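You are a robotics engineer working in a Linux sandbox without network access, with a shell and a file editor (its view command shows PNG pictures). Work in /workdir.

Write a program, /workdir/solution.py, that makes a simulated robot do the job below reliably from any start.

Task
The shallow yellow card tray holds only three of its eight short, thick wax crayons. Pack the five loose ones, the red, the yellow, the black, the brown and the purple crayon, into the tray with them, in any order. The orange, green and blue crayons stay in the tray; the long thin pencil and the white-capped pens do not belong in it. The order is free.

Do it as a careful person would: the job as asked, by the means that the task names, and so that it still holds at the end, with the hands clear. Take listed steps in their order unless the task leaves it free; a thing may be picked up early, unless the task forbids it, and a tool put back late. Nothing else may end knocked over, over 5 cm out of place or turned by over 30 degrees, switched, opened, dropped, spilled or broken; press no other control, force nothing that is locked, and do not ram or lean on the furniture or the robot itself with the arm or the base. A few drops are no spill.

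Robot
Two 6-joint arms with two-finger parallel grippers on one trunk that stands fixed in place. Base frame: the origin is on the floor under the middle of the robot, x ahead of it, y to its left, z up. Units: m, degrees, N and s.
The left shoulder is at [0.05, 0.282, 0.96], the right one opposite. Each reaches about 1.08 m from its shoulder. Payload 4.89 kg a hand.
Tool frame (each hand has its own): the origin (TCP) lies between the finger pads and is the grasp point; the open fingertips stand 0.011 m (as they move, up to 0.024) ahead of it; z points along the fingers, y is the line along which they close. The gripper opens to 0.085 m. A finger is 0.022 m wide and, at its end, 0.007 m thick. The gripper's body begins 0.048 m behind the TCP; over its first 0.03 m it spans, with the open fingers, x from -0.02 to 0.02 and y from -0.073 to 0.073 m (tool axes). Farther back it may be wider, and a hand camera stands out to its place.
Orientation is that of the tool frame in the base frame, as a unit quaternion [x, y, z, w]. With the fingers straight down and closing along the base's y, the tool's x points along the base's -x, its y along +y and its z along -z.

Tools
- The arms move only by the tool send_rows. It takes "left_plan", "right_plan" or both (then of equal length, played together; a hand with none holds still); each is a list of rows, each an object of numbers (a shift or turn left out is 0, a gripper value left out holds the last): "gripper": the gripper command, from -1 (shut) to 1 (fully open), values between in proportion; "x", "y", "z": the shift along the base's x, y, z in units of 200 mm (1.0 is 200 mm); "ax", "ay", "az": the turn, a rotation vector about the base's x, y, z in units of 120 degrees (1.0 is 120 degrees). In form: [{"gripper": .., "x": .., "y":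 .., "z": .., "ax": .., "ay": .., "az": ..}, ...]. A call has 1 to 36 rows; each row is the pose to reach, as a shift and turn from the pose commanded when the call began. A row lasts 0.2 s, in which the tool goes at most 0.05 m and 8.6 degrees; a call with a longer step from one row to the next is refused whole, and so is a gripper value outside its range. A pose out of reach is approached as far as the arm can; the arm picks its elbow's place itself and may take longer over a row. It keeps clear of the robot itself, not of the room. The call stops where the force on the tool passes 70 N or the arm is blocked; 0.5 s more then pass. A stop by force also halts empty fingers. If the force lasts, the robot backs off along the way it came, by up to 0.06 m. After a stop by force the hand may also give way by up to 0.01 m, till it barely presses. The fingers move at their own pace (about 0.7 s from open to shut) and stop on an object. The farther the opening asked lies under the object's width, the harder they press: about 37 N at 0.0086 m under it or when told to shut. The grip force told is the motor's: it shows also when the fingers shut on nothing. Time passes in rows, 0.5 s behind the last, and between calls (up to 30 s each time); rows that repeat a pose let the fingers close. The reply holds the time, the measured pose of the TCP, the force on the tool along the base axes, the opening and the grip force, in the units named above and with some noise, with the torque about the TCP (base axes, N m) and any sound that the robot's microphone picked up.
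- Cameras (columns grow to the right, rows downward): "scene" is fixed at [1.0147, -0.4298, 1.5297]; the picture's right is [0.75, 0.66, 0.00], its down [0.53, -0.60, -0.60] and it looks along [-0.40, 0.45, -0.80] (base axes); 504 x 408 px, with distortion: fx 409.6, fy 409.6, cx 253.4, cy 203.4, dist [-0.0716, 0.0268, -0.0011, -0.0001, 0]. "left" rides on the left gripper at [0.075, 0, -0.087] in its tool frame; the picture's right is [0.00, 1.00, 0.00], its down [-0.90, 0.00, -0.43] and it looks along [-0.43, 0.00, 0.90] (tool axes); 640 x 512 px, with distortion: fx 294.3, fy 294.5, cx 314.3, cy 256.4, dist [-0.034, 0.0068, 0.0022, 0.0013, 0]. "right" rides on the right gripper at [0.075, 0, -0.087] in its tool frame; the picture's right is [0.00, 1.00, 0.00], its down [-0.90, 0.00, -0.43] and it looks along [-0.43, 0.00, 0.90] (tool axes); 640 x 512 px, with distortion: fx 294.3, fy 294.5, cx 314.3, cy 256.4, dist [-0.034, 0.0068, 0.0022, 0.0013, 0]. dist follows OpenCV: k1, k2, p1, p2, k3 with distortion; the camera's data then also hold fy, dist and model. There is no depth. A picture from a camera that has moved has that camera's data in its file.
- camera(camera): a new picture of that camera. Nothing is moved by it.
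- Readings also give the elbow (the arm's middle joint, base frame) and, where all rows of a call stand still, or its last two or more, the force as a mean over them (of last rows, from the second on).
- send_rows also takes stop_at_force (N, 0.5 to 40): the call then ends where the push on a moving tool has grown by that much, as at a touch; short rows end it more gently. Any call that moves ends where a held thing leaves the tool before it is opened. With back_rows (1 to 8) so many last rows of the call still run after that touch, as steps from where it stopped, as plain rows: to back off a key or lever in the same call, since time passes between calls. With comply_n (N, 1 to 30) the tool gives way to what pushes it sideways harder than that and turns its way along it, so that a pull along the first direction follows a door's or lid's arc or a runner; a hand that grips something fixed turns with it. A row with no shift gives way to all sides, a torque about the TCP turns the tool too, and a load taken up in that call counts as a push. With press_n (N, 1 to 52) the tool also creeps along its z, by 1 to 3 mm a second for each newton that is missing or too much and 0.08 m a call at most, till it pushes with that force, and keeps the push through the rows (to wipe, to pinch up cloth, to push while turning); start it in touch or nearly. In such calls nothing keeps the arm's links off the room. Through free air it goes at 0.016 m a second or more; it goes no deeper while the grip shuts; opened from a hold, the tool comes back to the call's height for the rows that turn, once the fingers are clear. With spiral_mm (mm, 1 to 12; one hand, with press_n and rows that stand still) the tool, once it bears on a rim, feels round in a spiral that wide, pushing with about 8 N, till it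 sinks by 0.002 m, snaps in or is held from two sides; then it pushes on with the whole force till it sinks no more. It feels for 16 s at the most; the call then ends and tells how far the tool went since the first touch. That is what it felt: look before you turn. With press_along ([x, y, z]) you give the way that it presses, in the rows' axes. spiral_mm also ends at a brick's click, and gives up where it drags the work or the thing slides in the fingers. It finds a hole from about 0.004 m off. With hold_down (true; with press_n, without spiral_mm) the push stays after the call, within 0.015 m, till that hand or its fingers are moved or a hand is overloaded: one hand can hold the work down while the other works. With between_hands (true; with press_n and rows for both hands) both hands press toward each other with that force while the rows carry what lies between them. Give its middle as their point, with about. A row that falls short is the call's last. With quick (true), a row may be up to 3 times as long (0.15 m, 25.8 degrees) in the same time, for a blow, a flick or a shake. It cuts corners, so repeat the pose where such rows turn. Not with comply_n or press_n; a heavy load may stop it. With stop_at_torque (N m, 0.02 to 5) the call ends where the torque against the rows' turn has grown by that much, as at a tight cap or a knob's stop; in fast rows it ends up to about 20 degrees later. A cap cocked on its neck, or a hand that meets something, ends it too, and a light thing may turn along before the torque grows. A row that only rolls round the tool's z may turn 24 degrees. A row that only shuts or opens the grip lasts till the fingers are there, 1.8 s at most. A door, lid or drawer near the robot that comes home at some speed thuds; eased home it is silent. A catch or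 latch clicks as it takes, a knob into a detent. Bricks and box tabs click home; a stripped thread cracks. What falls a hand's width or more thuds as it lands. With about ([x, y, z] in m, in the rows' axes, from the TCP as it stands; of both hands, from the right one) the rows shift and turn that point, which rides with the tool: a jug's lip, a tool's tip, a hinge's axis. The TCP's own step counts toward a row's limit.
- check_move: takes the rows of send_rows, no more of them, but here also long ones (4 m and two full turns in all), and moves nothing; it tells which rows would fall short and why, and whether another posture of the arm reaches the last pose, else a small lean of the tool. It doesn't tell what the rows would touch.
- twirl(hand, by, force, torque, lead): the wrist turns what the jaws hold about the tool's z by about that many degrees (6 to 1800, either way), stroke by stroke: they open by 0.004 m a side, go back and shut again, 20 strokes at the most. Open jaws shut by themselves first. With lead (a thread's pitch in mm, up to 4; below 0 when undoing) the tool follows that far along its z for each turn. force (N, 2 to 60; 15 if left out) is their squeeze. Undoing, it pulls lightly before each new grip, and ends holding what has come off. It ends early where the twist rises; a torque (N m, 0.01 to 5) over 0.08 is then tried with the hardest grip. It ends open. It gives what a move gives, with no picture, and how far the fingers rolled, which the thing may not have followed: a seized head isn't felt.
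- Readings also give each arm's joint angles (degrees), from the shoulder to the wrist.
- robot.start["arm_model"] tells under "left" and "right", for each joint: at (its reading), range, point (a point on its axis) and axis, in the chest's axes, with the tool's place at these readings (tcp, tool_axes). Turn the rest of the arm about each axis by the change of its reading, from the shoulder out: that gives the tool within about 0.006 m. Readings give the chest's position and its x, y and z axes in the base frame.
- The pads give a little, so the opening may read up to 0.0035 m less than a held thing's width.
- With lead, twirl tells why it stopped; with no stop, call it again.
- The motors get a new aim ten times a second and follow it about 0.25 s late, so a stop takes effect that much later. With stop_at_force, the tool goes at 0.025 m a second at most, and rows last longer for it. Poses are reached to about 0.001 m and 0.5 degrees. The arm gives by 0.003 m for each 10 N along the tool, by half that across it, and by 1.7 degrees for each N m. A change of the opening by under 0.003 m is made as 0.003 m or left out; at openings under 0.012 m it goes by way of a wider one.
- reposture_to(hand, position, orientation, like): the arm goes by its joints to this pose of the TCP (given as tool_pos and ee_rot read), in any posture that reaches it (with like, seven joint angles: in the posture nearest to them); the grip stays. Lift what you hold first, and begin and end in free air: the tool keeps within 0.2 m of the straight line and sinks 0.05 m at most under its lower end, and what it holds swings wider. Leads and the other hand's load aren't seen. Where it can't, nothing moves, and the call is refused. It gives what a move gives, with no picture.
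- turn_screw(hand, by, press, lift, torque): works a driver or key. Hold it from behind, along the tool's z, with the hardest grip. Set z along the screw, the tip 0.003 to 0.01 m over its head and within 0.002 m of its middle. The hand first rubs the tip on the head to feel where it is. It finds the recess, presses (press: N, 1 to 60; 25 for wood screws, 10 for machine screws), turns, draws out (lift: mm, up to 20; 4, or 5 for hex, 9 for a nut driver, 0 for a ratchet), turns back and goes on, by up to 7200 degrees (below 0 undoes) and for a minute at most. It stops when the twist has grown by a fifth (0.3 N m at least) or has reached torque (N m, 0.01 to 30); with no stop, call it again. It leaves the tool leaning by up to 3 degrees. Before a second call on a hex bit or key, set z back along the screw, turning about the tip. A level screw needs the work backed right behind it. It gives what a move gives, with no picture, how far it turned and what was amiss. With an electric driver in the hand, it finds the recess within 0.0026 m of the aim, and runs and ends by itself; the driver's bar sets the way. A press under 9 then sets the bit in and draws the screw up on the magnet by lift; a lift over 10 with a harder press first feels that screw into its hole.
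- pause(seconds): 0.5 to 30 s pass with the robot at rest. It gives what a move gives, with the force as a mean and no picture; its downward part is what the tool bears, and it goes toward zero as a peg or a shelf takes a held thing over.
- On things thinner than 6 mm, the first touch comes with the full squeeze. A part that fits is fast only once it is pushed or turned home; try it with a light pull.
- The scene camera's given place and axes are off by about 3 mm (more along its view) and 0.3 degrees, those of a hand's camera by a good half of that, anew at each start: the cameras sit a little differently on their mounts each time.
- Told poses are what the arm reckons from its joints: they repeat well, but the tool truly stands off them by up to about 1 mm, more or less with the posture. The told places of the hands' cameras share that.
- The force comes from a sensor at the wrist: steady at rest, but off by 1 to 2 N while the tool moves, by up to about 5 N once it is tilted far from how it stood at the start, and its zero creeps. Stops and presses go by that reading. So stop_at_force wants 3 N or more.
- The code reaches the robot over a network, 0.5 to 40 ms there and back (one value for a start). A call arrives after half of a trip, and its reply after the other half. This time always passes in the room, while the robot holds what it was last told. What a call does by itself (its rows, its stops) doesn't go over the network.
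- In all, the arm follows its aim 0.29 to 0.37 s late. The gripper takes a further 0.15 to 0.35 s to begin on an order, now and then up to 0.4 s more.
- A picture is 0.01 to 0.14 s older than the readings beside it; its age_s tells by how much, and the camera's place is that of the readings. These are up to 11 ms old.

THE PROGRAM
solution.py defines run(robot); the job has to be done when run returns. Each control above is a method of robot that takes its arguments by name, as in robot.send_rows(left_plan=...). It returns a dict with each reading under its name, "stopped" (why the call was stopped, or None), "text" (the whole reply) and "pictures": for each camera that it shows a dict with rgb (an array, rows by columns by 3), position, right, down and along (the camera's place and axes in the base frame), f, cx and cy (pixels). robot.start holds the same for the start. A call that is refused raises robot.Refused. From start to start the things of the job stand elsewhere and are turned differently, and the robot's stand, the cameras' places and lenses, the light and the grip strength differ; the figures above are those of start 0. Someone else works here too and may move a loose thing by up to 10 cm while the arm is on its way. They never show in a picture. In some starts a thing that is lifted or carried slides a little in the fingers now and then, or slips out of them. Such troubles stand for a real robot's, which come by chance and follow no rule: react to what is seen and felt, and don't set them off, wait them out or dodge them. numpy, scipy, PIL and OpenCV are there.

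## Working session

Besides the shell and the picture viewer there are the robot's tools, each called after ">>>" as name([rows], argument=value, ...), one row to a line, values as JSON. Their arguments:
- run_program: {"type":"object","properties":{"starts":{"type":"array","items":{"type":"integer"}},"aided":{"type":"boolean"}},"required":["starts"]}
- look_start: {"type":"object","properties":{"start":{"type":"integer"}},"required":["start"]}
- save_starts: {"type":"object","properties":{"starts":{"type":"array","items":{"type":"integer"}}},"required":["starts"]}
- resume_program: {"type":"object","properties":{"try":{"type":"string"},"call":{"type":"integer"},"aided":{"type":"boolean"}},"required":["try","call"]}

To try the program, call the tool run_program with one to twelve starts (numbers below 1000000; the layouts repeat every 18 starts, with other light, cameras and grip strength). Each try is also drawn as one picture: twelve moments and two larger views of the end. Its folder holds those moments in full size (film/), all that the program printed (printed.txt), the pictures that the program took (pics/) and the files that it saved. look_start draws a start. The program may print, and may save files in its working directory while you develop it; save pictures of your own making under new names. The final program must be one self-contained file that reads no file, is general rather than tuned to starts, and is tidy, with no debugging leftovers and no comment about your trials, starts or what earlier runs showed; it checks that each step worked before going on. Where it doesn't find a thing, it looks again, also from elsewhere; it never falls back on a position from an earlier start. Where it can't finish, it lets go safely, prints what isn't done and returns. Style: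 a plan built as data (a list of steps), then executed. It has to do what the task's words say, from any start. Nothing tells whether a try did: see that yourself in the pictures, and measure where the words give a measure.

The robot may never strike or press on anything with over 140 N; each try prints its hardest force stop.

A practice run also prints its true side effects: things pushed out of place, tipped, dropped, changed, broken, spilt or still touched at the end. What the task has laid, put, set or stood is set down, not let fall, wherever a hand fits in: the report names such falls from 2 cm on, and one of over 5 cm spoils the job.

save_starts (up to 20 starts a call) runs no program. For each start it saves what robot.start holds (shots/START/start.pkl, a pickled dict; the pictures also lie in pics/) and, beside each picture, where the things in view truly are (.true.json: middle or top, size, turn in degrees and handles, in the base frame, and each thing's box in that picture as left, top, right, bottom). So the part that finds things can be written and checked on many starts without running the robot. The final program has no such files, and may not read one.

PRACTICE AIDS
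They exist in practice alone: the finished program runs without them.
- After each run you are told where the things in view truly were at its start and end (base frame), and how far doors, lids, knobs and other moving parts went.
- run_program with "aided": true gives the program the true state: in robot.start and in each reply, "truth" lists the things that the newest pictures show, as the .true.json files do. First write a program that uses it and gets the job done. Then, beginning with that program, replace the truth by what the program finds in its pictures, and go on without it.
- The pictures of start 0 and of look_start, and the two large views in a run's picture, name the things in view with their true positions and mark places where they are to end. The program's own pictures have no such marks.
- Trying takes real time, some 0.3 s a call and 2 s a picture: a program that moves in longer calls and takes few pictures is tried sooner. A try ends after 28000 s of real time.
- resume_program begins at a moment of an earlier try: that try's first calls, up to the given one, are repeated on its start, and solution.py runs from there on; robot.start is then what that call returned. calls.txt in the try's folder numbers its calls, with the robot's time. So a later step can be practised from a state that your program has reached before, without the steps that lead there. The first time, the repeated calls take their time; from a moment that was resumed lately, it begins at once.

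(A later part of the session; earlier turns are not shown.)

```bash
cd /workdir && cat dev/sol.py
```

```text
"""Pack the five loose crayons into the card tray, beside the three that lie in it.

Each crayon is taken by its middle and laid crosswise on the tray's floor, a finger's width from
the row. The side edges of the pads then nudge it up to the row, which makes room for the next.
Lengths are in metres, angles in degrees.
"""

from collections import Counter
from dataclasses import dataclass

import cv2
import numpy as np
from scipy.optimize import least_squares
from scipy.spatial.transform import Rotation

MM = 0.001
UP = np.array([0.0, 0.0, 1.0])

LOOSE = ("red", "yellow", "black", "brown", "purple")
STAYING = ("orange", "green", "blue")
# The wrappers' hues, as (log R - log G, mean of log R and log G - log B).
HUES = {"red": (1.05, 0.52), "yellow": (0.09, 1.35), "black": (-0.03, 0.0), "brown": (0.31, 0.44),
        "purple": (0.33, -0.52), "orange": (0.43, 1.2), "green": (-0.93, 0.28), "blue": (-0.15, -0.66)}

RADIUS = 5 * MM
HALF_LENGTH = 43 * MM
BAND_GAP = 53.7 * MM    # between a crayon's two white bands
BAND_SHIFT = 6.3 * MM   # from midway between the bands toward the tip lies the crayon's centre
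ROW_PITCH = 11.5 * MM   # from crayon to crayon in a closed row

TRAY_OUTER = np.array([67.5, 50.2]) * MM   # half length, half width
TRAY_INNER = np.array([63.0, 46.0]) * MM
TRAY_RIM = 17 * MM
TRAY_FLOOR = 2 * MM

PAD_HALF = 11 * MM      # half a finger's width
PAD_THICK = 7 * MM
FINGER_ROOM = 18 * MM   # from a held crayon's axis to whatever lies beside the finger
OPEN, STRADDLE, RELEASE, GRIP = 85 * MM, 24 * MM, 14 * MM, 5 * MM
TOUCH_FORCE = 4.0
HOVER = 50 * MM
CARRY = 30 * MM
TRAY_VIEW = 0.10        # the TCP's height for a look into the tray
TABLE_VIEW = 0.17       # and for a look over the table
TRIES = 5               # for each crayon
OUT_OF_REACH = 1000.0   # cost of a posture that the arm cannot take


class Trouble(Exception):
    """A step did not work out; the job is looked over and planned again."""


# ---------------------------------------------------------------- geometry

def heading(yaw):
    return np.array([np.cos(np.radians(yaw)), np.sin(np.radians(yaw)), 0.0])


def unit(vector):
    return vector / np.linalg.norm(vector)


def wrap(angle, period=360):
    return (angle + period / 2) % period - period / 2


def level_distance(a, b):
    return np.linalg.norm((a - b)[:2])


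FINGERS_DOWN = Rotation.from_quat([0, 1, 0, 0])


def orient(angles):
    """Tool orientation for (yaw, roll, pitch); with a positive pitch the fingers lean toward the yaw."""
    return Rotation.from_euler("ZXY", np.multiply(angles, [1, 1, -1]), degrees=True) * FINGERS_DOWN


def finger_reach(width):
    """How far the fingertips stand ahead of the TCP."""
    return np.interp(width / MM, [10, 25, 40, 60, 85], [24.2, 24.0, 22.6, 19.0, 11.0]) * MM


def finger_depth(angles, width):
    """How far the fingers' lowest corner lies under the TCP."""
    return np.abs(orient(angles).as_matrix()[2]) @ [PAD_HALF, width / 2 + PAD_THICK, finger_reach(width)]


def tcp_over(point, angles, width):
    """The TCP at which the fingers' ends are centred over the point, their lowest corner at its height."""
    ahead = orient(angles).apply([0, 0, 1])
    depth = finger_depth(angles, width)
    return point + UP * depth - ahead * [1, 1, 0] * (depth - 4 * MM) / -ahead[2]


@dataclass
class Crayon:
    colour: str
    bands: np.ndarray      # the two white bands' places on the axis
    contrast: np.ndarray   # how clearly each of them shows
    tip: float             # evidence that the tip lies beyond the second band, not the first
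    quality: float

    @property
    def along(self):
        return unit(self.bands[1] - self.bands[0])

    @property
    def yaw(self):
        return np.degrees(np.arctan2(self.along[1], self.along[0]))

    @property
    def gap(self):
        return np.linalg.norm(self.bands[1] - self.bands[0])

    @property
    def pointing(self):
        return self.along * np.copysign(1, self.tip)

    @property
    def centre(self):
        return self.bands.mean(0) + BAND_SHIFT * self.pointing

    @property
    def axis(self):
        return self.centre + np.linspace(-HALF_LENGTH, HALF_LENGTH, 30)[:, None] * self.along


@dataclass
class Tray:
    """The tray's place on the table; u runs along it from the filled end, v across it."""
    centre: np.ndarray
    yaw: float
    cover: float = 0.0     # the share of its outline that was seen

    def local(self, points):
        return (points - self.centre) @ np.array([heading(self.yaw), heading(self.yaw + 90)]).T

    def floor_at(self, u):
        return self.centre + u * heading(self.yaw) + TRAY_FLOOR * UP

    def beyond(self, points, half_size):
        """How far points lie outside a rectangle about the tray's centre; negative inside."""
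        return (np.abs(self.local(points)) - half_size).max(-1)

    def turned_like(self, other):
        return Tray(self.centre, other.yaw + wrap(self.yaw - other.yaw, 180), self.cover)

    def matches(self, other, distance, angle):
        return level_distance(self.centre, other.centre) < distance and abs(wrap(self.yaw - other.yaw, 180)) < angle


# ---------------------------------------------------------------- seeing

class View:
    """A picture with its camera's model; `free` marks the pixels that the gripper does not hide."""

    def __init__(self, picture):
        self.rgb = cv2.GaussianBlur(np.asarray(picture["rgb"], np.float32), (0, 0), 0.6)
        self.tone = np.log(self.rgb + 12)
        self.eye = np.array(picture["position"], float)
        self.axes = np.array([picture["right"], picture["down"], picture["along"]], float)
        self.lens = np.array([[picture["f"], 0, picture["cx"]],
                              [0, picture.get("fy", picture["f"]), picture["cy"]], [0, 0, 1.0]])
        self.dist = np.array(picture.get("dist", [0.0] * 5), float)
        self.free = np.zeros(self.rgb.shape[:2], np.uint8)
        self.free[2:-2, 2:-2] = 1

    def hide_gripper(self, tcp, turn, width):
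        half, tip = width / 2 / MM, finger_reach(width) / MM
        body = [(-40, -54), (40, -54), (-40, -65), (40, -65)]
        pad = [(half, tip), (half + 7, tip), (half + 12, tip - 7), (half, tip - 38), (half + 15, tip - 38)]
        link = [(half + 2, tip - 42), (half + 28, tip - 42), (half / 3 + 60, -62), (8, -62)]
        hidden = np.zeros_like(self.free)
        for depth, section in ((20, body), (11, pad), (14, link)):
            for side in (-1, 1):
                corners = np.array([(x, side * y, z) for x in (-depth, depth) for y, z in section]) * MM
                pixels = self.project(tcp + turn.apply(corners)).astype(np.int32)
                cv2.fillConvexPoly(hidden, cv2.convexHull(pixels), 1)
        self.free[cv2.dilate(hidden, np.ones((5, 9), np.uint8)) > 0] = 0

    def project(self, points):
        local = (points - self.eye) @ self.axes.T
        x, y = (np.clip(local[..., i] / np.maximum(local[..., 2], MM), -1.7, 1.7) for i in (0, 1))
        k1, k2, p1, p2, k3 = self.dist
        r = x * x + y * y
        gain = 1 + r * (k1 + r * (k2 + r * k3))
        bent = np.stack([x * gain + 2 * p1 * x * y + p2 * (r + 2 * x * x),
                         y * gain + 2 * p2 * x * y + p1 * (r + 2 * y * y)], -1)
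        return bent * self.lens.diagonal()[:2] + self.lens[:2, 2]

    def rays(self, pixels):
        flat = cv2.undistortPoints(np.array(pixels, float).reshape(-1, 1, 2), self.lens, self.dist)[:, 0]
        return np.c_[flat, np.ones(len(flat))] @ self.axes

    def sample(self, image, points):
        pixels = self.project(points).astype(np.float32)
        return cv2.remap(image, pixels, None, cv2.INTER_LINEAR, borderMode=cv2.BORDER_REPLICATE)


def yellow_outlines(view):
    """For each big yellow patch the rays through its outer edge, scaled to a drop of one metre."""
    r, g, b = np.moveaxis(cv2.GaussianBlur(view.rgb, (0, 0), 0.6), -1, 0)
    yellowness = (g - 0.45 * r - 0.55 * b) / (g + 15) * (r > 0.85 * g) * view.free
    strong = yellowness[yellowness > 0.14]
    if strong.size < 500:
        return
    yellow = yellowness > np.clip(np.median(strong) - 0.1, 0.07, 0.14)
    clear = cv2.erode(view.free, np.ones((5, 5), np.uint8)) > 0
    contours = cv2.findContours(yellow.astype(np.uint8), cv2.RETR_EXTERNAL, cv2.CHAIN_APPROX_NONE)[0]
    for contour in sorted(contours, key=cv2.contourArea, reverse=True)[:3]:
        hull = cv2.convexHull(contour)
        pixels = [p for p in contour[:, 0].tolist() if clear[p[1], p[0]] and cv2.pointPolygonTest(hull, p, True) < 4]
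        if len(pixels) > 80:
            rays = view.rays(pixels)
            if rays[:, 2].max() < -0.2:
                yield rays / -rays[:, 2:]


def fit_tray(view, rays, guess, free_height):
    """Fit the silhouette of the slightly flared box to an outline."""
    level = np.linspace(0, 1, 4)[:, None, None]

    def tray_at(pose):
        return Tray(np.array([pose[0], pose[1], pose[3] if free_height else guess.centre[2]]), pose[2])

    def misses(pose):
        tray = tray_at(pose)
        points = view.eye + (view.eye[2] - tray.centre[2] - level * TRAY_RIM) * rays
        return tray.beyond(points, TRAY_OUTER - (1 - level) * MM).min(0)

    drop = view.eye[2] - guess.centre[2]
    grain = max(2 * MM, 2 * drop / view.lens[0, 0])
    pose = [*guess.centre[:2], guess.yaw, guess.centre[2]][:3 + free_height]
    for scale in (10 * MM, grain):
        pose = least_squares(misses, pose, loss="cauchy", f_scale=scale, max_nfev=25,
                             x_scale=[MM, MM, 1, MM][:len(pose)]).x
    tray = tray_at(pose)
    u, v = (tray.local(view.eye + drop * rays[np.abs(misses(pose)) < grain + MM]) / TRAY_OUTER).T
    tray.cover = len(np.unique(np.degrees(np.arctan2(v, u)) // 5)) / 72
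    return tray


def find_tray(view, table=None):
    """The tray in a picture, or None. Without the table's height, the tray's size tells that as well."""
    fits = []
    for rays in yellow_outlines(view):
        middle, size, turn = cv2.minAreaRect(rays[:, :2].astype(np.float32))
        drop = 2 * TRAY_OUTER[0] / max(size) if table is None else view.eye[2] - table
        if drop * min(size) > 40 * MM:
            centre = view.eye + drop * np.array([*middle, -1])
            fits += [fit_tray(view, rays, Tray(centre, yaw), table is None) for yaw in (turn, turn + 90)]
    return max((tray for tray in fits if tray.cover > 0.45), key=lambda tray: tray.cover, default=None)


def shifted(image, along=0, across=0):
    return np.roll(image, (across, along), (0, 1))


def ridges(white, spread):
    """By how much each pixel is whiter than its neighbours along the row."""
    before, after = shifted(white, spread), shifted(white, -spread)
    return white - 0.75 * np.maximum(before, after) - 0.25 * np.minimum(before, after)


def rod_places(view, height):
    """(middle, direction) of what looks like a thick rod with two white bands at this height, likeliest first."""
    drop = view.eye[2] - height
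    centre = view.eye + drop * view.axes[2] / -view.axes[2, 2] * [0.6, 0.6, 1]
    half = int(min(1.2 * drop, 0.36) / MM)
    steps = np.arange(-half, half + 1) * MM
    ground = centre + np.stack(np.meshgrid(steps, steps, [0]), -1)[:, :, 0]
    layers = np.dstack([view.tone, view.free.astype(np.float32)])
    layers = cv2.GaussianBlur(view.sample(layers, ground), (0, 0), 0.6)
    places = []
    for yaw in range(0, 180, 5):
        turned = cv2.warpAffine(layers, cv2.getRotationMatrix2D((half, half), yaw, 1), layers.shape[:2])
        *tones, free = cv2.split(turned)
        band = cv2.blur(np.clip(ridges(np.minimum.reduce(tones), 3), -0.1, 0.6), (1, 7))
        band = np.maximum(cv2.dilate(band, np.ones((1, 3), np.uint8)), 0) + 0.01
        slopes = [np.clip(shifted(tone, 0, 1) - shifted(tone, 0, -1), -0.5, 0.5) for tone in tones]
        edge = np.sqrt(sum(cv2.blur(slope, (61, 1)) ** 2 for slope in slopes))
        edge = cv2.dilate(edge, np.ones((3, 1), np.uint8)) + 0.01
        score = shifted(band, 27) * shifted(band, -27) * np.sqrt(shifted(edge, 0, 5) * shifted(edge, 0, -5))
        score *= cv2.blur(free, (57, 5)) > 0.9
        along, across = heading(yaw), heading(yaw + 90)
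        peaks = np.argwhere((score > 0.001) & (score == cv2.dilate(score, np.ones((5, 11), np.uint8))))
        places += [(score[r, c], centre + steps[c] * along + steps[r] * across, along) for r, c in peaks]
    kept = []
    for _, middle, along in sorted(places, key=lambda place: -place[0])[:600]:
        if all(level_distance(middle, m) > 6 * MM or abs(along @ a) < 0.95 for m, a in kept):
            kept.append((middle, along))
    return kept[:30]


# A crayon's surface is unrolled onto this grid, in millimetres along and across it.
ALONG = np.arange(-55, 55.1, 0.5)
ACROSS = np.arange(-10, 10.1, 0.5)


def unroll(view, middle, along):
    """The grid on the crayon's near surface, the grid flat through its axis, and the direction across."""
    facing = view.eye - middle
    facing = unit(facing - (facing @ along) * along)
    side = np.cross(facing, along)
    flat = middle + (ALONG[None, :, None] * along + ACROSS[:, None, None] * side) * MM
    bulge = np.sqrt(np.maximum(0, RADIUS ** 2 - (ACROSS * MM) ** 2))
    return flat + bulge[:, None, None] * facing, flat, side


def summit(profile, places, index):
    """The place of a profile's peak, between its samples."""
    a, b, c = profile[index - 1:index + 2]
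    return places[index] + 0.5 * np.clip(0.5 * (c - a) / max(2 * b - a - c, 1e-6), -0.5, 0.5)


def fit_bands(view, middle, along, reach):
    """Place both bands of a level crayon that lies within `reach` millimetres of this pose."""
    for reach in (reach, 3, 2):
        surface, flat, side = unroll(view, middle, along)
        ridge = ridges(view.sample(view.tone, surface).min(-1), 6)
        profile = cv2.GaussianBlur(ridge[np.abs(ACROSS) < 3.6].mean(0)[None], (0, 0), 1.5)[0]
        strength = np.sqrt(np.maximum(profile, 0))
        first, second = ALONG[:, None], ALONG[None]
        allowed = (np.abs(first + second) < 2 * reach) & (np.abs(second - first - 55) < 8)
        pair = np.unravel_index(np.argmax((strength[:, None] + strength + 1) * allowed), allowed.shape)
        tone = view.sample(view.tone, flat)
        bands = []
        for index in pair:
            s = summit(profile, ALONG, index)
            section = tone[:, np.abs(ALONG - 0.82 * s) < 12].mean(1)
            change = shifted(section, 0, 2) - shifted(section, 0, -2)
            edge = np.sqrt(np.linalg.norm(change - 0.6 * change.mean(-1, keepdims=True), axis=-1))
            band = ridge[:, np.abs(ALONG - s) < 2].max(1)
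            band = np.clip(2 * band / max(band[np.abs(ACROSS) <= 5].max(), 0.2), 0, 1)
            centred = np.roll(edge, 10) + np.roll(edge, -10) + np.convolve(band, np.ones(19) / 19, "same")
            t = summit(centred, ACROSS, np.argmax(centred * (np.abs(ACROSS) < 3.6) + (np.abs(ACROSS) < 3.6)))
            ray = middle + (s * along + t * side) * MM - view.eye
< truncated lines 340-657 >
...):
        """The widest bare stretch of the tray's floor: its two ends in u and the number of crayons beyond each."""
        spans = sorted((u, RADIUS + 14 * MM * np.tan(np.radians(slant))) for u, slant in self.row.values())
        starts = [-TRAY_INNER[0]] + [u + half for u, half in spans]
        ends = [u - half for u, half in spans] + [TRAY_INNER[0]]
        index = int(np.argmax(np.subtract(ends, starts)))
        return starts[index], ends[index], index, len(spans) - index

    def lane(self):
        """The u at which the next crayon is laid, and whether the fingers can reach the floor there."""
        start, end, _, _ = self.widest_gap()
        return min(start + FINGER_ROOM, (start + end) / 2), end - start > 2 * FINGER_ROOM - 3 * MM

    def make_room(self):
        """Close up the crayons on either side of the widest gap."""
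        for way in (-1, 1, -1):
            start, end, before, after = self.widest_gap()
            face, count = (start, before) if way < 0 else (end, after)
            closed = way * (TRAY_INNER[0] - count * ROW_PITCH + MM)
            if count and way * (closed - face) > 5 * MM and end - start > 2 * PAD_HALF + 3 * MM:
                entry = face - way * min(PAD_HALF + 5 * MM, (end - start) / 2)
                self.nudge(entry, closed - way * (PAD_HALF + 0.5 * MM))
                self.inspect()

    def nudge(self, entry, stop):
        """Set the fingers down in the tray and draw them along its floor, the pads' side edges ahead."""
        leans = range(-24, 25, 2)
        first, last = self.tray.floor_at(entry), self.tray.floor_at(stop)

        def choice(arm):
            farther = max(first, last, key=lambda point: level_distance(point, arm.shoulder))
            cost, angles = arm.posture(farther, self.tray.yaw, leans, leans)
            return cost + 8 * (arm is not self.arm), arm, angles

        cost, arm, angles = min(map(choice, self.arms), key=lambda option: option[0])
        if cost >= OUT_OF_REACH:
            return
        self.travel(arm, tcp_over(first + UP * CARRY, angles, RELEASE), angles, RELEASE)
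        if arm.feel_down(first[2]) < 3 * MM:
            arm.shift(UP * 0.7 * MM)
            arm.shift(last - first, step=2 * MM, feel=True)
            arm.shift(unit(first - last) * 3 * MM)
        self.rise(arm)

    # -- moving a crayon

    def clearance(self, points, but):
        """The least distance from these points to the tray's walls and to any crayon but one."""
        walls = np.abs(self.tray.beyond(points, (TRAY_OUTER + TRAY_INNER) / 2)).min() - 2 * MM
        others = [np.linalg.norm((crayon.axis - points[:, None])[..., :2], axis=-1).min() - RADIUS
                  for colour, crayon in self.seen.items() if colour != but]
        return min([walls] + others)

    def grip_place(self, crayon):
        """Where along a crayon, and how far open, the fingers find room on both sides: (offset, opening)."""
        across = np.cross(UP, crayon.along)

        def merit(option):
            offset, opening = option
            fingers = np.array([crayon.centre + (offset + s) * crayon.pointing + side * (opening / 2 + t) * across
                                for s in (-PAD_HALF, 0, PAD_HALF) for t in (MM, PAD_THICK + MM) for side in (-1, 1)])
            return min(self.clearance(fingers, crayon.colour), 3 * MM) - abs(offset) / 20 + opening / 10

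        return max(((offset * MM, opening * MM) for offset in (0, -10, 10, -20, 20, -30) for opening in (24, 19, 15)),
                   key=merit)

    def free_berth(self, colour, near):
        """(point, yaw) of the nearest bare place on the table where a crayon can be put aside."""
        def room(berth):
            point, yaw = berth
            axis = point + np.linspace(-HALF_LENGTH, HALF_LENGTH, 9)[:, None] * heading(yaw)
            return min(self.clearance(axis, colour), 30 * MM) - level_distance(point, near) / 100

        if not self.berths:
            raise Trouble("no bare place on the table is known")
        return max(self.berths, key=room)

    def route(self, crayon, point, yaw):
        """(cost, arm, angles to pick, angles to lay); both have one pitch, so that the crayon stays level."""
        options = []
        for arm in self.arms:
            far_side = (crayon.centre[1] > self.tray.centre[1]) != (arm.side == "left")
            for pitch in range(-30, 31, 5):
                pick = arm.posture(self.on_table(crayon.centre), crayon.yaw, (-5, 0, 5), [pitch])
                lay = arm.posture(point, yaw, range(-30, 31, 3), [pitch])
                options.append((pick[0] + lay[0] + 3 * far_side, arm, pick[1], lay[1]))
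        return min(options, key=lambda option: option[0])

    def route_to_tray(self, crayon, ahead=0):
        return self.route(crayon, self.tray.floor_at(self.lane()[0] + ahead * ROW_PITCH), self.tray.yaw + 90)

    def awkward(self, colour):
        """Whether a crayon has to be put on bare table before it can be taken well enough to fit the tray."""
        crayon = self.seen.get(colour)
        return crayon is not None and (self.at_tray(crayon) or abs(self.grip_place(crayon)[0]) > 12 * MM
                                       or self.route_to_tray(crayon)[0] >= OUT_OF_REACH)

    def aim(self, colour, aside):
        """Hover over a crayon till a picture shows it right under the fingers; tell where and how wide to grip."""
        last_place = None
        for _ in range(6):
            self.search([colour], last_place)
            if colour not in self.seen:
                raise Trouble(f"the {colour} crayon is nowhere to be seen")
            before = self.seen[colour]
            if not aside and self.awkward(colour):
                raise Trouble(f"the {colour} crayon lies awkwardly")
            cost, arm, angles, self.lay_angles = (self.route(before, *self.free_berth(colour, before.centre))
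                                                  if aside else self.route_to_tray(before))
            if cost >= OUT_OF_REACH:
                raise Trouble(f"the {colour} crayon is out of reach")
            last_place = self.on_table(before.centre)
            self.travel(arm, tcp_over(last_place + UP * HOVER, angles, STRADDLE), angles, STRADDLE)
            crayons = find_crayons(arm.look(), self.table + RADIUS)
            del self.seen[colour]
            self.note(crayons)
            now = self.seen.get(colour)
            if now and level_distance(now.centre, before.centre) < 8 * MM and abs(now.along @ before.along) > 0.996:
                return now, angles + [wrap(now.yaw - angles[0], 180), 0, 0]
        raise Trouble(f"the {colour} crayon does not show where it should")

    def pick(self, colour, aside=False):
        crayon, angles = self.aim(colour, aside)
        offset, opening = self.grip_place(crayon)
        arm, point = self.arm, self.on_table(crayon.centre + offset * crayon.pointing)
        arm.move(tcp_over(point + UP * CARRY, angles, opening), angles, opening, step=12 * MM)
        touch = arm.feel_down(self.table)
        if not aside:
            if touch > (3 * MM if self.table_felt else 6 * MM):
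                raise Trouble(f"something is in the fingers' way at the {colour} crayon")
            self.tray.centre[2] += touch
            self.table_felt = True
        arm.set_width(GRIP)
        if not arm.holding:
            raise Trouble(f"the fingers missed the {colour} crayon")
        tcp, angles = arm.pose()
        centre = self.on_table(crayon.centre) + UP * RADIUS
        self.in_hand = orient(angles).inv().apply([centre - tcp, crayon.pointing]) * [1, 0, 1]
        arm.shift(UP * (CARRY + TRAY_FLOOR), step=12 * MM)
        self.check_grip(colour)

    def check_grip(self, colour):
        if not self.arm.holding:
            raise Trouble(f"the {colour} crayon has slipped out of the fingers")

    def carry(self, point, angles):
        """Turn the held crayon where it is, if the arm reaches that far, and bring it low over a point."""
        arm = self.arm
        tcp = point + UP * (RADIUS + CARRY) - orient(angles).apply(self.in_hand[0])
        here = np.array([*arm.goal[0][:2], tcp[2]])
        if abs(angles[0] - arm.goal[1][0]) > 20 and arm.bend(here, orient(angles).apply([0, 0, 1])) > 20:
            arm.move(here, angles)
        arm.move(tcp, angles)

    def measure_hold(self, view, colour):
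        """See where the crayon sits in the fingers. It also shows how far the camera is off to the side."""
        arm = self.arm
        tcp, angles = arm.pose()
        turn, ahead = orient(angles), heading(angles[0])
        centre, pointing = turn.apply(self.in_hand)
        held = fit_crayon(view, tcp + centre - BAND_SHIFT * pointing, ahead, reach=14)
        stretch = held.gap - BAND_GAP if held.contrast[1] > 0.15 else 0
        if held.contrast[0] < 0.12 or not -3 * MM < stretch < 5 * MM:
            raise Trouble(f"the {colour} crayon has slid in the fingers")
        # A crayon that sits higher in the fingers looks longer and farther from the camera.
        middle = held.bands[0] + ahead * (BAND_GAP / 2 - stretch)
        sideways = turn.inv().apply(middle - tcp)[1]
        arm.camera_shift -= sideways
        view.eye -= turn.apply([0, sideways, 0])
        self.in_hand[0] = turn.inv().apply(middle + BAND_SHIFT * pointing - tcp) * [1, 0, 1]

    def lay(self, colour):
        """Bring the held crayon over its lane, line it up by eye, and set it on the tray's floor."""
        arm, angles = self.arm, self.lay_angles
        u, roomy = self.lane()
        self.carry(self.tray.floor_at(u), angles)
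        for _ in range(4):
            self.check_grip(colour)
            view = arm.look()
            self.measure_hold(view, colour)
            tray = find_tray(view, self.table)
            if tray is None or not tray.matches(self.tray, 30 * MM, 15):
                raise Trouble("the tray is not where it was")
            lined_up = tray.matches(self.tray, 8 * MM, 3)
            self.tray = tray.turned_like(self.tray)
            angles = angles + [wrap(self.tray.yaw + 90 - angles[0], 180), 0, 0]
            self.carry(self.tray.floor_at(u), angles)
            if lined_up:
                touch = arm.feel_down(self.table + TRAY_FLOOR)
                self.check_grip(colour)
                if touch < (6 * MM if roomy else TRAY_RIM):
                    arm.let_go()
                    del self.seen[colour]
                    return
                u += 2 * MM
                self.carry(self.tray.floor_at(u), angles)
        raise Trouble(f"the {colour} crayon does not go into the tray")

    def put_aside(self, colour):
        """Set the held crayon down on bare table."""
        arm = self.arm
        tcp, (yaw, _, pitch) = arm.pose()
        point, berth_yaw = self.free_berth(colour, tcp)
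        cost, angles = arm.posture(point, berth_yaw, range(-30, 31, 3), [pitch])
        arm.shift(UP * max(0, self.table + CARRY - arm.tip_height), step=12 * MM)
        if cost < OUT_OF_REACH:
            arm.move(tcp_over(point + UP * CARRY, angles, RELEASE), angles)
        arm.feel_down(self.table)
        self.check_grip(colour)
        arm.let_go()
        self.seen.pop(colour, None)
        self.search([colour], arm.pose()[0])

    # -- checking

    def check_packed(self, colour):
        self.inspect()
        if colour not in self.row:
            raise Trouble(f"the {colour} crayon does not lie in the row")

    def check_all(self):
        for colour in set(self.row) - self.inspect():
            del self.row[colour]
            self.seen.pop(colour, None)
        if self.to_do():
            raise Trouble("not all crayons lie in the tray")

    def recover(self, colour):
        """After trouble: free the hand and see how things stand."""
        arm = self.arm
        if arm.holding and self.in_hand is not None:
            self.put_aside(colour)
        where = arm.pose()[0]
        if arm.width < RELEASE - 2 * MM:
            arm.let_go()
        self.inspect()
        if colour is not None and colour not in self.row:
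            self.seen.pop(colour, None)
            self.search([colour], where)

    def withdraw(self):
        """Set down whatever is still held, and take both hands clear."""
        if self.arm.holding and self.tray:
            self.arm.feel_down(self.table)
            self.arm.let_go()
        for arm in self.arms:
            self.park(arm)

    # -- planning

    def to_do(self):
        return [colour for colour in HUES if colour not in self.row and self.tries[colour] < TRIES]

    def order(self):
        """Those at the tray first; then one side after the other, nearest first, so none is carried over another."""
        known = [self.seen[colour] for colour in self.to_do() if colour in self.seen]
        known.sort(key=lambda crayon: (self.tries[crayon.colour] > 1, level_distance(crayon.centre, self.tray.centre)))
        first = [c for c in known if self.at_tray(c)]
        left, right = ([c for c in known if not self.at_tray(c) and (c.centre[1] > self.tray.centre[1]) == side]
                       for side in (True, False))
        rest = min(left + right, right + left,
                   key=lambda crayons: sum(self.route_to_tray(c, k)[0] ** 2 for k, c in enumerate(crayons)))
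        return [c.colour for c in first + rest] + [colour for colour in self.to_do() if colour not in self.seen]


def build_plan(job):
    """The steps that remain, each as (the crayon that it serves, what to call, its arguments)."""
    if job.tray is None:
        return [(None, job.locate_tray, ()), (None, job.survey, ())]
    plan = []
    for colour in job.order():
        if job.awkward(colour):
            plan += [(colour, job.pick, (colour, True)), (colour, job.put_aside, (colour,)), (colour, job.inspect, ())]
        plan += [(colour, job.make_room, ()), (colour, job.pick, (colour,)), (colour, job.lay, (colour,)),
                 (colour, job.check_packed, (colour,))]
    return plan + [(None, job.check_all, ())]


def execute(job, plan):
    """Carry out the steps in turn. Where one fails, tell why and return the steps that recover from it."""
    for colour, action, arguments in plan:
        try:
            action(*arguments)
        except (Trouble, job.robot.Refused) as trouble:
            print(f"{action.__name__}: {trouble}")
            job.tries[colour] += 1
            return [(colour, job.recover, (colour,))] if job.tray else []
    return []


def run(robot):
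    job = Job(robot)
    plan = build_plan(job)
    while plan and max(job.tries.values(), default=0) <= TRIES and job.tries[None] < TRIES:
        plan = execute(job, plan)
        if not plan and job.tray and job.to_do():
            plan = build_plan(job)
    execute(job, [(None, job.withdraw, ())])
    missing = [colour for colour in LOOSE + STAYING if colour not in job.row]
    print(f"Not done; not seen to lie in the tray: {', '.join(missing)}." if missing else "All eight crayons lie in the tray.")
```

```bash
cd /workdir && cat dev/hook.py dev/build.sh dev/summ.py && python dev/summ.py 007; ls runs
```

```text
# ---- development trace
import functools as _ft, time as _time
_f = open('trace.txt', 'w'); _S = {'pic': 0, 'call': 0}
def _log(*a): _f.write(' '.join(map(str, a)) + '\n'); _f.flush()
def _r(x, k=1000, n=1): return np.round(np.asarray(x, float) * k, n).tolist()
_move = Arm.move
def _tmove(s, tcp=None, angles=None, width=None, step=30 * MM, feel=False):
    want = s.goal[0] if tcp is None else tcp
    try: return _move(s, tcp, angles, width, step, feel)
    finally:
        r = s.reading; h = s.side; _S['call'] += 1; p, a = s.pose()
        extra = [k + ':' + str(v) for k, v in r.items() if 'sound' in k or 'hear' in k]
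        _log('     ', _S['call'], h[0], r['t'], _r(p), _r(a, 1, 0), 'err', _r(p - want), 'F', r[h + '_wrist_force'], 'w', r[h + '_width'], r[h + '_grip_force'], 'elb', r[h + '_joint angles'][3], 'feel' * feel, (r['stopped'] or '')[:90], *extra)
Arm.move = _tmove
def _wrap(cls, name, show):
    f = getattr(cls, name)
    @_ft.wraps(f)
    def g(s, *a, **k):
        if show is None: _log(name.upper(), *[x for x in a if isinstance(x, (str, bool))])
        try: out = f(s, *a, **k)
        except Trouble as t:
            _log('  TROUBLE', name, t); raise
        if show: _log('  ', name, show(s, a, out))
        return out
    setattr(cls, name, g)
for _n in ('locate_tray', 'survey', 'make_room', 'pick', 'lay', 'put_aside', 'check_packed', 'check_all', 'recover', 'withdraw'): _wrap(Job, _n, None)
def _cnt(s, a, o): _S['call'] += 1; _S['pic'] += 1; return (_S['call'], s.side)
_wrap(Arm, 'look', _cnt)
_wrap(Arm, 'feel_down', lambda s, a, o: _r(o))
_wrap(Job, 'take_stock', lambda s, a, o: (_r(a[0].centre), _r(a[0].yaw, 1), round(a[0].cover, 2), [(c, _r(u), _r(k, 1)) for c, (u, k) in sorted(s.row.items(), key=lambda x: x[1])], 'v', [_r(a[0].local(a[1][c].centre)[1]) for c in s.row if c in a[1]]))
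_wrap(Job, 'note', lambda s, a, o: [(c, _r(x.centre[:2], 1000, 0), round(x.yaw), round(float(x.quality), 2), round(float(x.tip), 2), _r(x.gap)) for c, x in a[0].items() if c not in s.row or x.quality < 0.25])
_wrap(Job, 'measure_hold', lambda s, a, o: (_r(s.in_hand[0]), 'shift', _r(s.arm.camera_shift)))
_wrap(Job, 'nudge', lambda s, a, o: _r(a))
_wrap(Job, 'order', lambda s, a, o: o)
_fit = fit_crayon
def fit_crayon(view, middle, along, reach=7):
    c = _fit(view, middle, along, reach)
    if reach != 7: _log('   held gap', _r(c.gap), 'contrast', _r(c.contrast, 1, 2), 'tip', round(float(c.tip), 2), c.colour, 'moved', _r((c.bands.mean(0) - middle) @ along))
    return c
#!/bin/sh
cd /workdir/dev; cat sol.py hook.py $1 > ../solution.py
import sys,glob,re,ast,numpy as np
for d in sorted(sum((glob.glob(f'/workdir/runs/{a}*') for a in sys.argv[1:]),[])):
    T=open(d+'/trace.txt').read().splitlines()
    st=[l for l in T if l.startswith('   take_stock')]
    if not st: print(d,'no stock'); continue
    P=[ast.literal_eval(l[len('   take_stock '):]) for l in st]; a,b=P[0],P[-1]
    held=[l for l in T if 'held gap' in l]
    g=[float(l.split()[2]) for l in held]; mv=[float(l.split()[-1]) for l in held]; c=[ast.literal_eval(re.search(r'contrast (\[.*?\])',l)[1]) for l in held]
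    fd=[float(l.split()[1]) for l in T if l.startswith('   feel_down')]
    ang=np.array([ast.literal_eval(re.search(r'\] (\[.*?\]) err',l)[1]) for l in T if ' err ' in l]); elb=min(float(re.search(r'elb (\S+)',l)[1]) for l in T if ' err ' in l)
    print(d.split('/')[-1],'looks',sum('   look' in l for l in T),'row',len(b[3]),'last u',b[3][-1][1],'slant',max(x[2] for x in b[3]),'|v|',max(np.abs(p[5]).max() for p in P if p[5]),'tray moved',np.round(np.subtract(b[0],a[0])[:2]).tolist(),round((b[1]-a[1]+90)%180-90,1),'gap',g,'mv',mv,'c',np.min(c,0).tolist(),'touch',min(fd),max(fd),'lean',np.abs(ang).max(0)[1:].tolist(),'elb',elb)
    for i,l in enumerate(T):
        if 'TROUBLE' in l or 'sound' in l or ('stopped' in l and 'changed by as much' not in l): print('     ',i+1,l.strip()[:260])
007_start1003 looks 27 row 8 last u 34.9 slant 2.3 |v| 1.0 tray moved [2.0, -2.0] 0.0 gap [51.8, 52.0, 51.9, 53.9, 54.2] mv [-0.2, -0.3, -0.7, 0.4, 0.4] c [0.95, 0.57] touch -0.3 17.2 lean [0.0, 6.0] elb 27.1
      29 TROUBLE pick the fingers missed the orange crayon
007_start123456 looks 23 row 8 last u 35.0 slant 3.0 |v| 1.0 tray moved [3.0, 1.0] 0.2 gap [55.0, 54.9, 53.0, 52.8, 53.0] mv [2.3, 0.9, -0.4, -0.7, -0.2] c [0.99, 0.54] touch -2.7 0.6 lean [0.0, 0.0] elb 27.3
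007_start2004 looks 28 row 8 last u 22.7 slant 0.8 |v| 13.3 tray moved [0.0, -3.0] 0.0 gap [53.7, 54.1, 53.1, 54.4, 55.6] mv [0.3, -0.2, -2.6, 1.4, 0.7] c [0.52, 0.17] touch -1.6 1.4 lean [8.0, 30.0] elb 23.7
      270 TROUBLE check_all not all crayons lie in the tray
007_start234567 looks 24 row 8 last u 34.1 slant 0.7 |v| 0.9 tray moved [-1.0, -0.0] 0.0 gap [55.0, 54.4, 54.2, 53.5, 53.6] mv [1.0, -0.1, 0.1, -0.3, -0.2] c [1.07, 0.81] touch -1.3 0.8 lean [3.0, 5.0] elb 25.1
007_start3005 looks 33 row 8 last u 36.2 slant 4.0 |v| 13.4 tray moved [-3.0, 3.0] -0.6 gap [52.4, 50.8, 51.2, 53.7, 52.4] mv [-3.1, -1.7, -2.2, 1.7, 0.3] c [0.78, 0.12] touch -0.4 18.9 lean [10.0, 24.0] elb 23.7
      30 TROUBLE pick the fingers missed the orange crayon
      284 TROUBLE check_all not all crayons lie in the tray
      302 TROUBLE pick the fingers missed the orange crayon
007_start345678 looks 27 row 8 last u 32.8 slant 4.4 |v| 13.8 tray moved [-1.0, -1.0] 0.2 gap [53.0, 53.0, 47.4, 52.4, 52.0] mv [-1.8, -1.5, -4.4, -0.9, -1.1] c [0.7, -0.14] touch -0.5 17.7 lean [8.0, 30.0] elb 24.0
      243 TROUBLE check_all not all crayons lie in the tray
      264 TROUBLE pick the fingers missed the orange crayon
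007_start40006 looks 24 row 8 last u 33.7 slant 0.6 |v| 0.9 tray moved [1.0, -2.0] -0.1 gap [55.3, 56.8, 53.4, 55.1, 54.4] mv [2.3, 4.4, 1.1, -0.3, 0.1] c [0.76, 0.53] touch -1.8 1.7 lean [0.0, 20.0] elb 26.5
007_start50007 looks 23 row 8 last u 33.0 slant 0.3 |v| 0.7 tray moved [-0.0, -3.0] 0.0 gap [52.8, 52.8, 53.3, 53.2, 53.1] mv [-1.3, -0.0, -0.4, -0.5, -0.8] c [0.87, 0.86] touch -0.3 1.5 lean [0.0, 5.0] elb 31.3
007_start60008 looks 24 row 8 last u 34.0 slant 0.7 |v| 0.9 tray moved [-1.0, -2.0] 0.0 gap [54.6, 54.7, 54.8, 54.9, 54.3] mv [2.2, 0.4, 0.8, 0.2, -0.3] c [0.99, 0.91] touch -2.2 0.8 lean [1.0, 0.0] elb 44.1
007_start700009 looks 24 row 8 last u 34.3 slant 0.7 |v| 1.7 tray moved [-0.0, -3.0] 0.0 gap [54.1, 54.8, 52.0, 54.4, 54.8] mv [0.7, 2.5, -1.5, 0.5, 1.2] c [0.78, 0.5] touch -0.6 0.7 lean [9.0, 25.0] elb 24.3
007_start800010 looks 164 row 7 last u 10.1 slant 0.9 |v| 0.6 tray moved [-1.0, 1.0] 0.1 gap [53.0, 53.1, 53.1, 53.4] mv [-1.3, 0.5, 0.3, 0.1] c [0.97, 0.6] touch -0.6 2.1 lean [0.0, 0.0] elb 25.1
      107 TROUBLE pick the yellow crayon is nowhere to be seen
      425 TROUBLE pick the yellow crayon is nowhere to be seen
      503 TROUBLE pick the yellow crayon is nowhere to be seen
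      593 TROUBLE pick the yellow crayon is nowhere to be seen
      671 TROUBLE pick the yellow crayon is nowhere to be seen
007_start900011 looks 25 row 8 last u 34.0 slant 1.6 |v| 0.7 tray moved [1.0, 1.0] -0.1 gap [54.2, 53.9, 52.5, 53.2, 53.0] mv [0.4, 0.3, -1.3, -0.5, -0.9] c [0.92, 0.51] touch -0.2 1.0 lean [0.0, 1.0] elb 39.8
002_start0
003_start17
003_start5
003_start6
003_start7
004_start14
004_start3
004_start6
004_start7
004_start8
004_start9
005_start1
005_start10
005_start11
005_start12
005_start13
005_start15
005_start16
005_start2
005_start24
005_start27
005_start35
005_start4
006_start100
006_start101
006_start102
007_start1003
007_start123456
007_start2004
007_start234567
007_start3005
007_start345678
007_start40006
007_start50007
007_start60008
007_start700009
007_start800010
007_start900011
```

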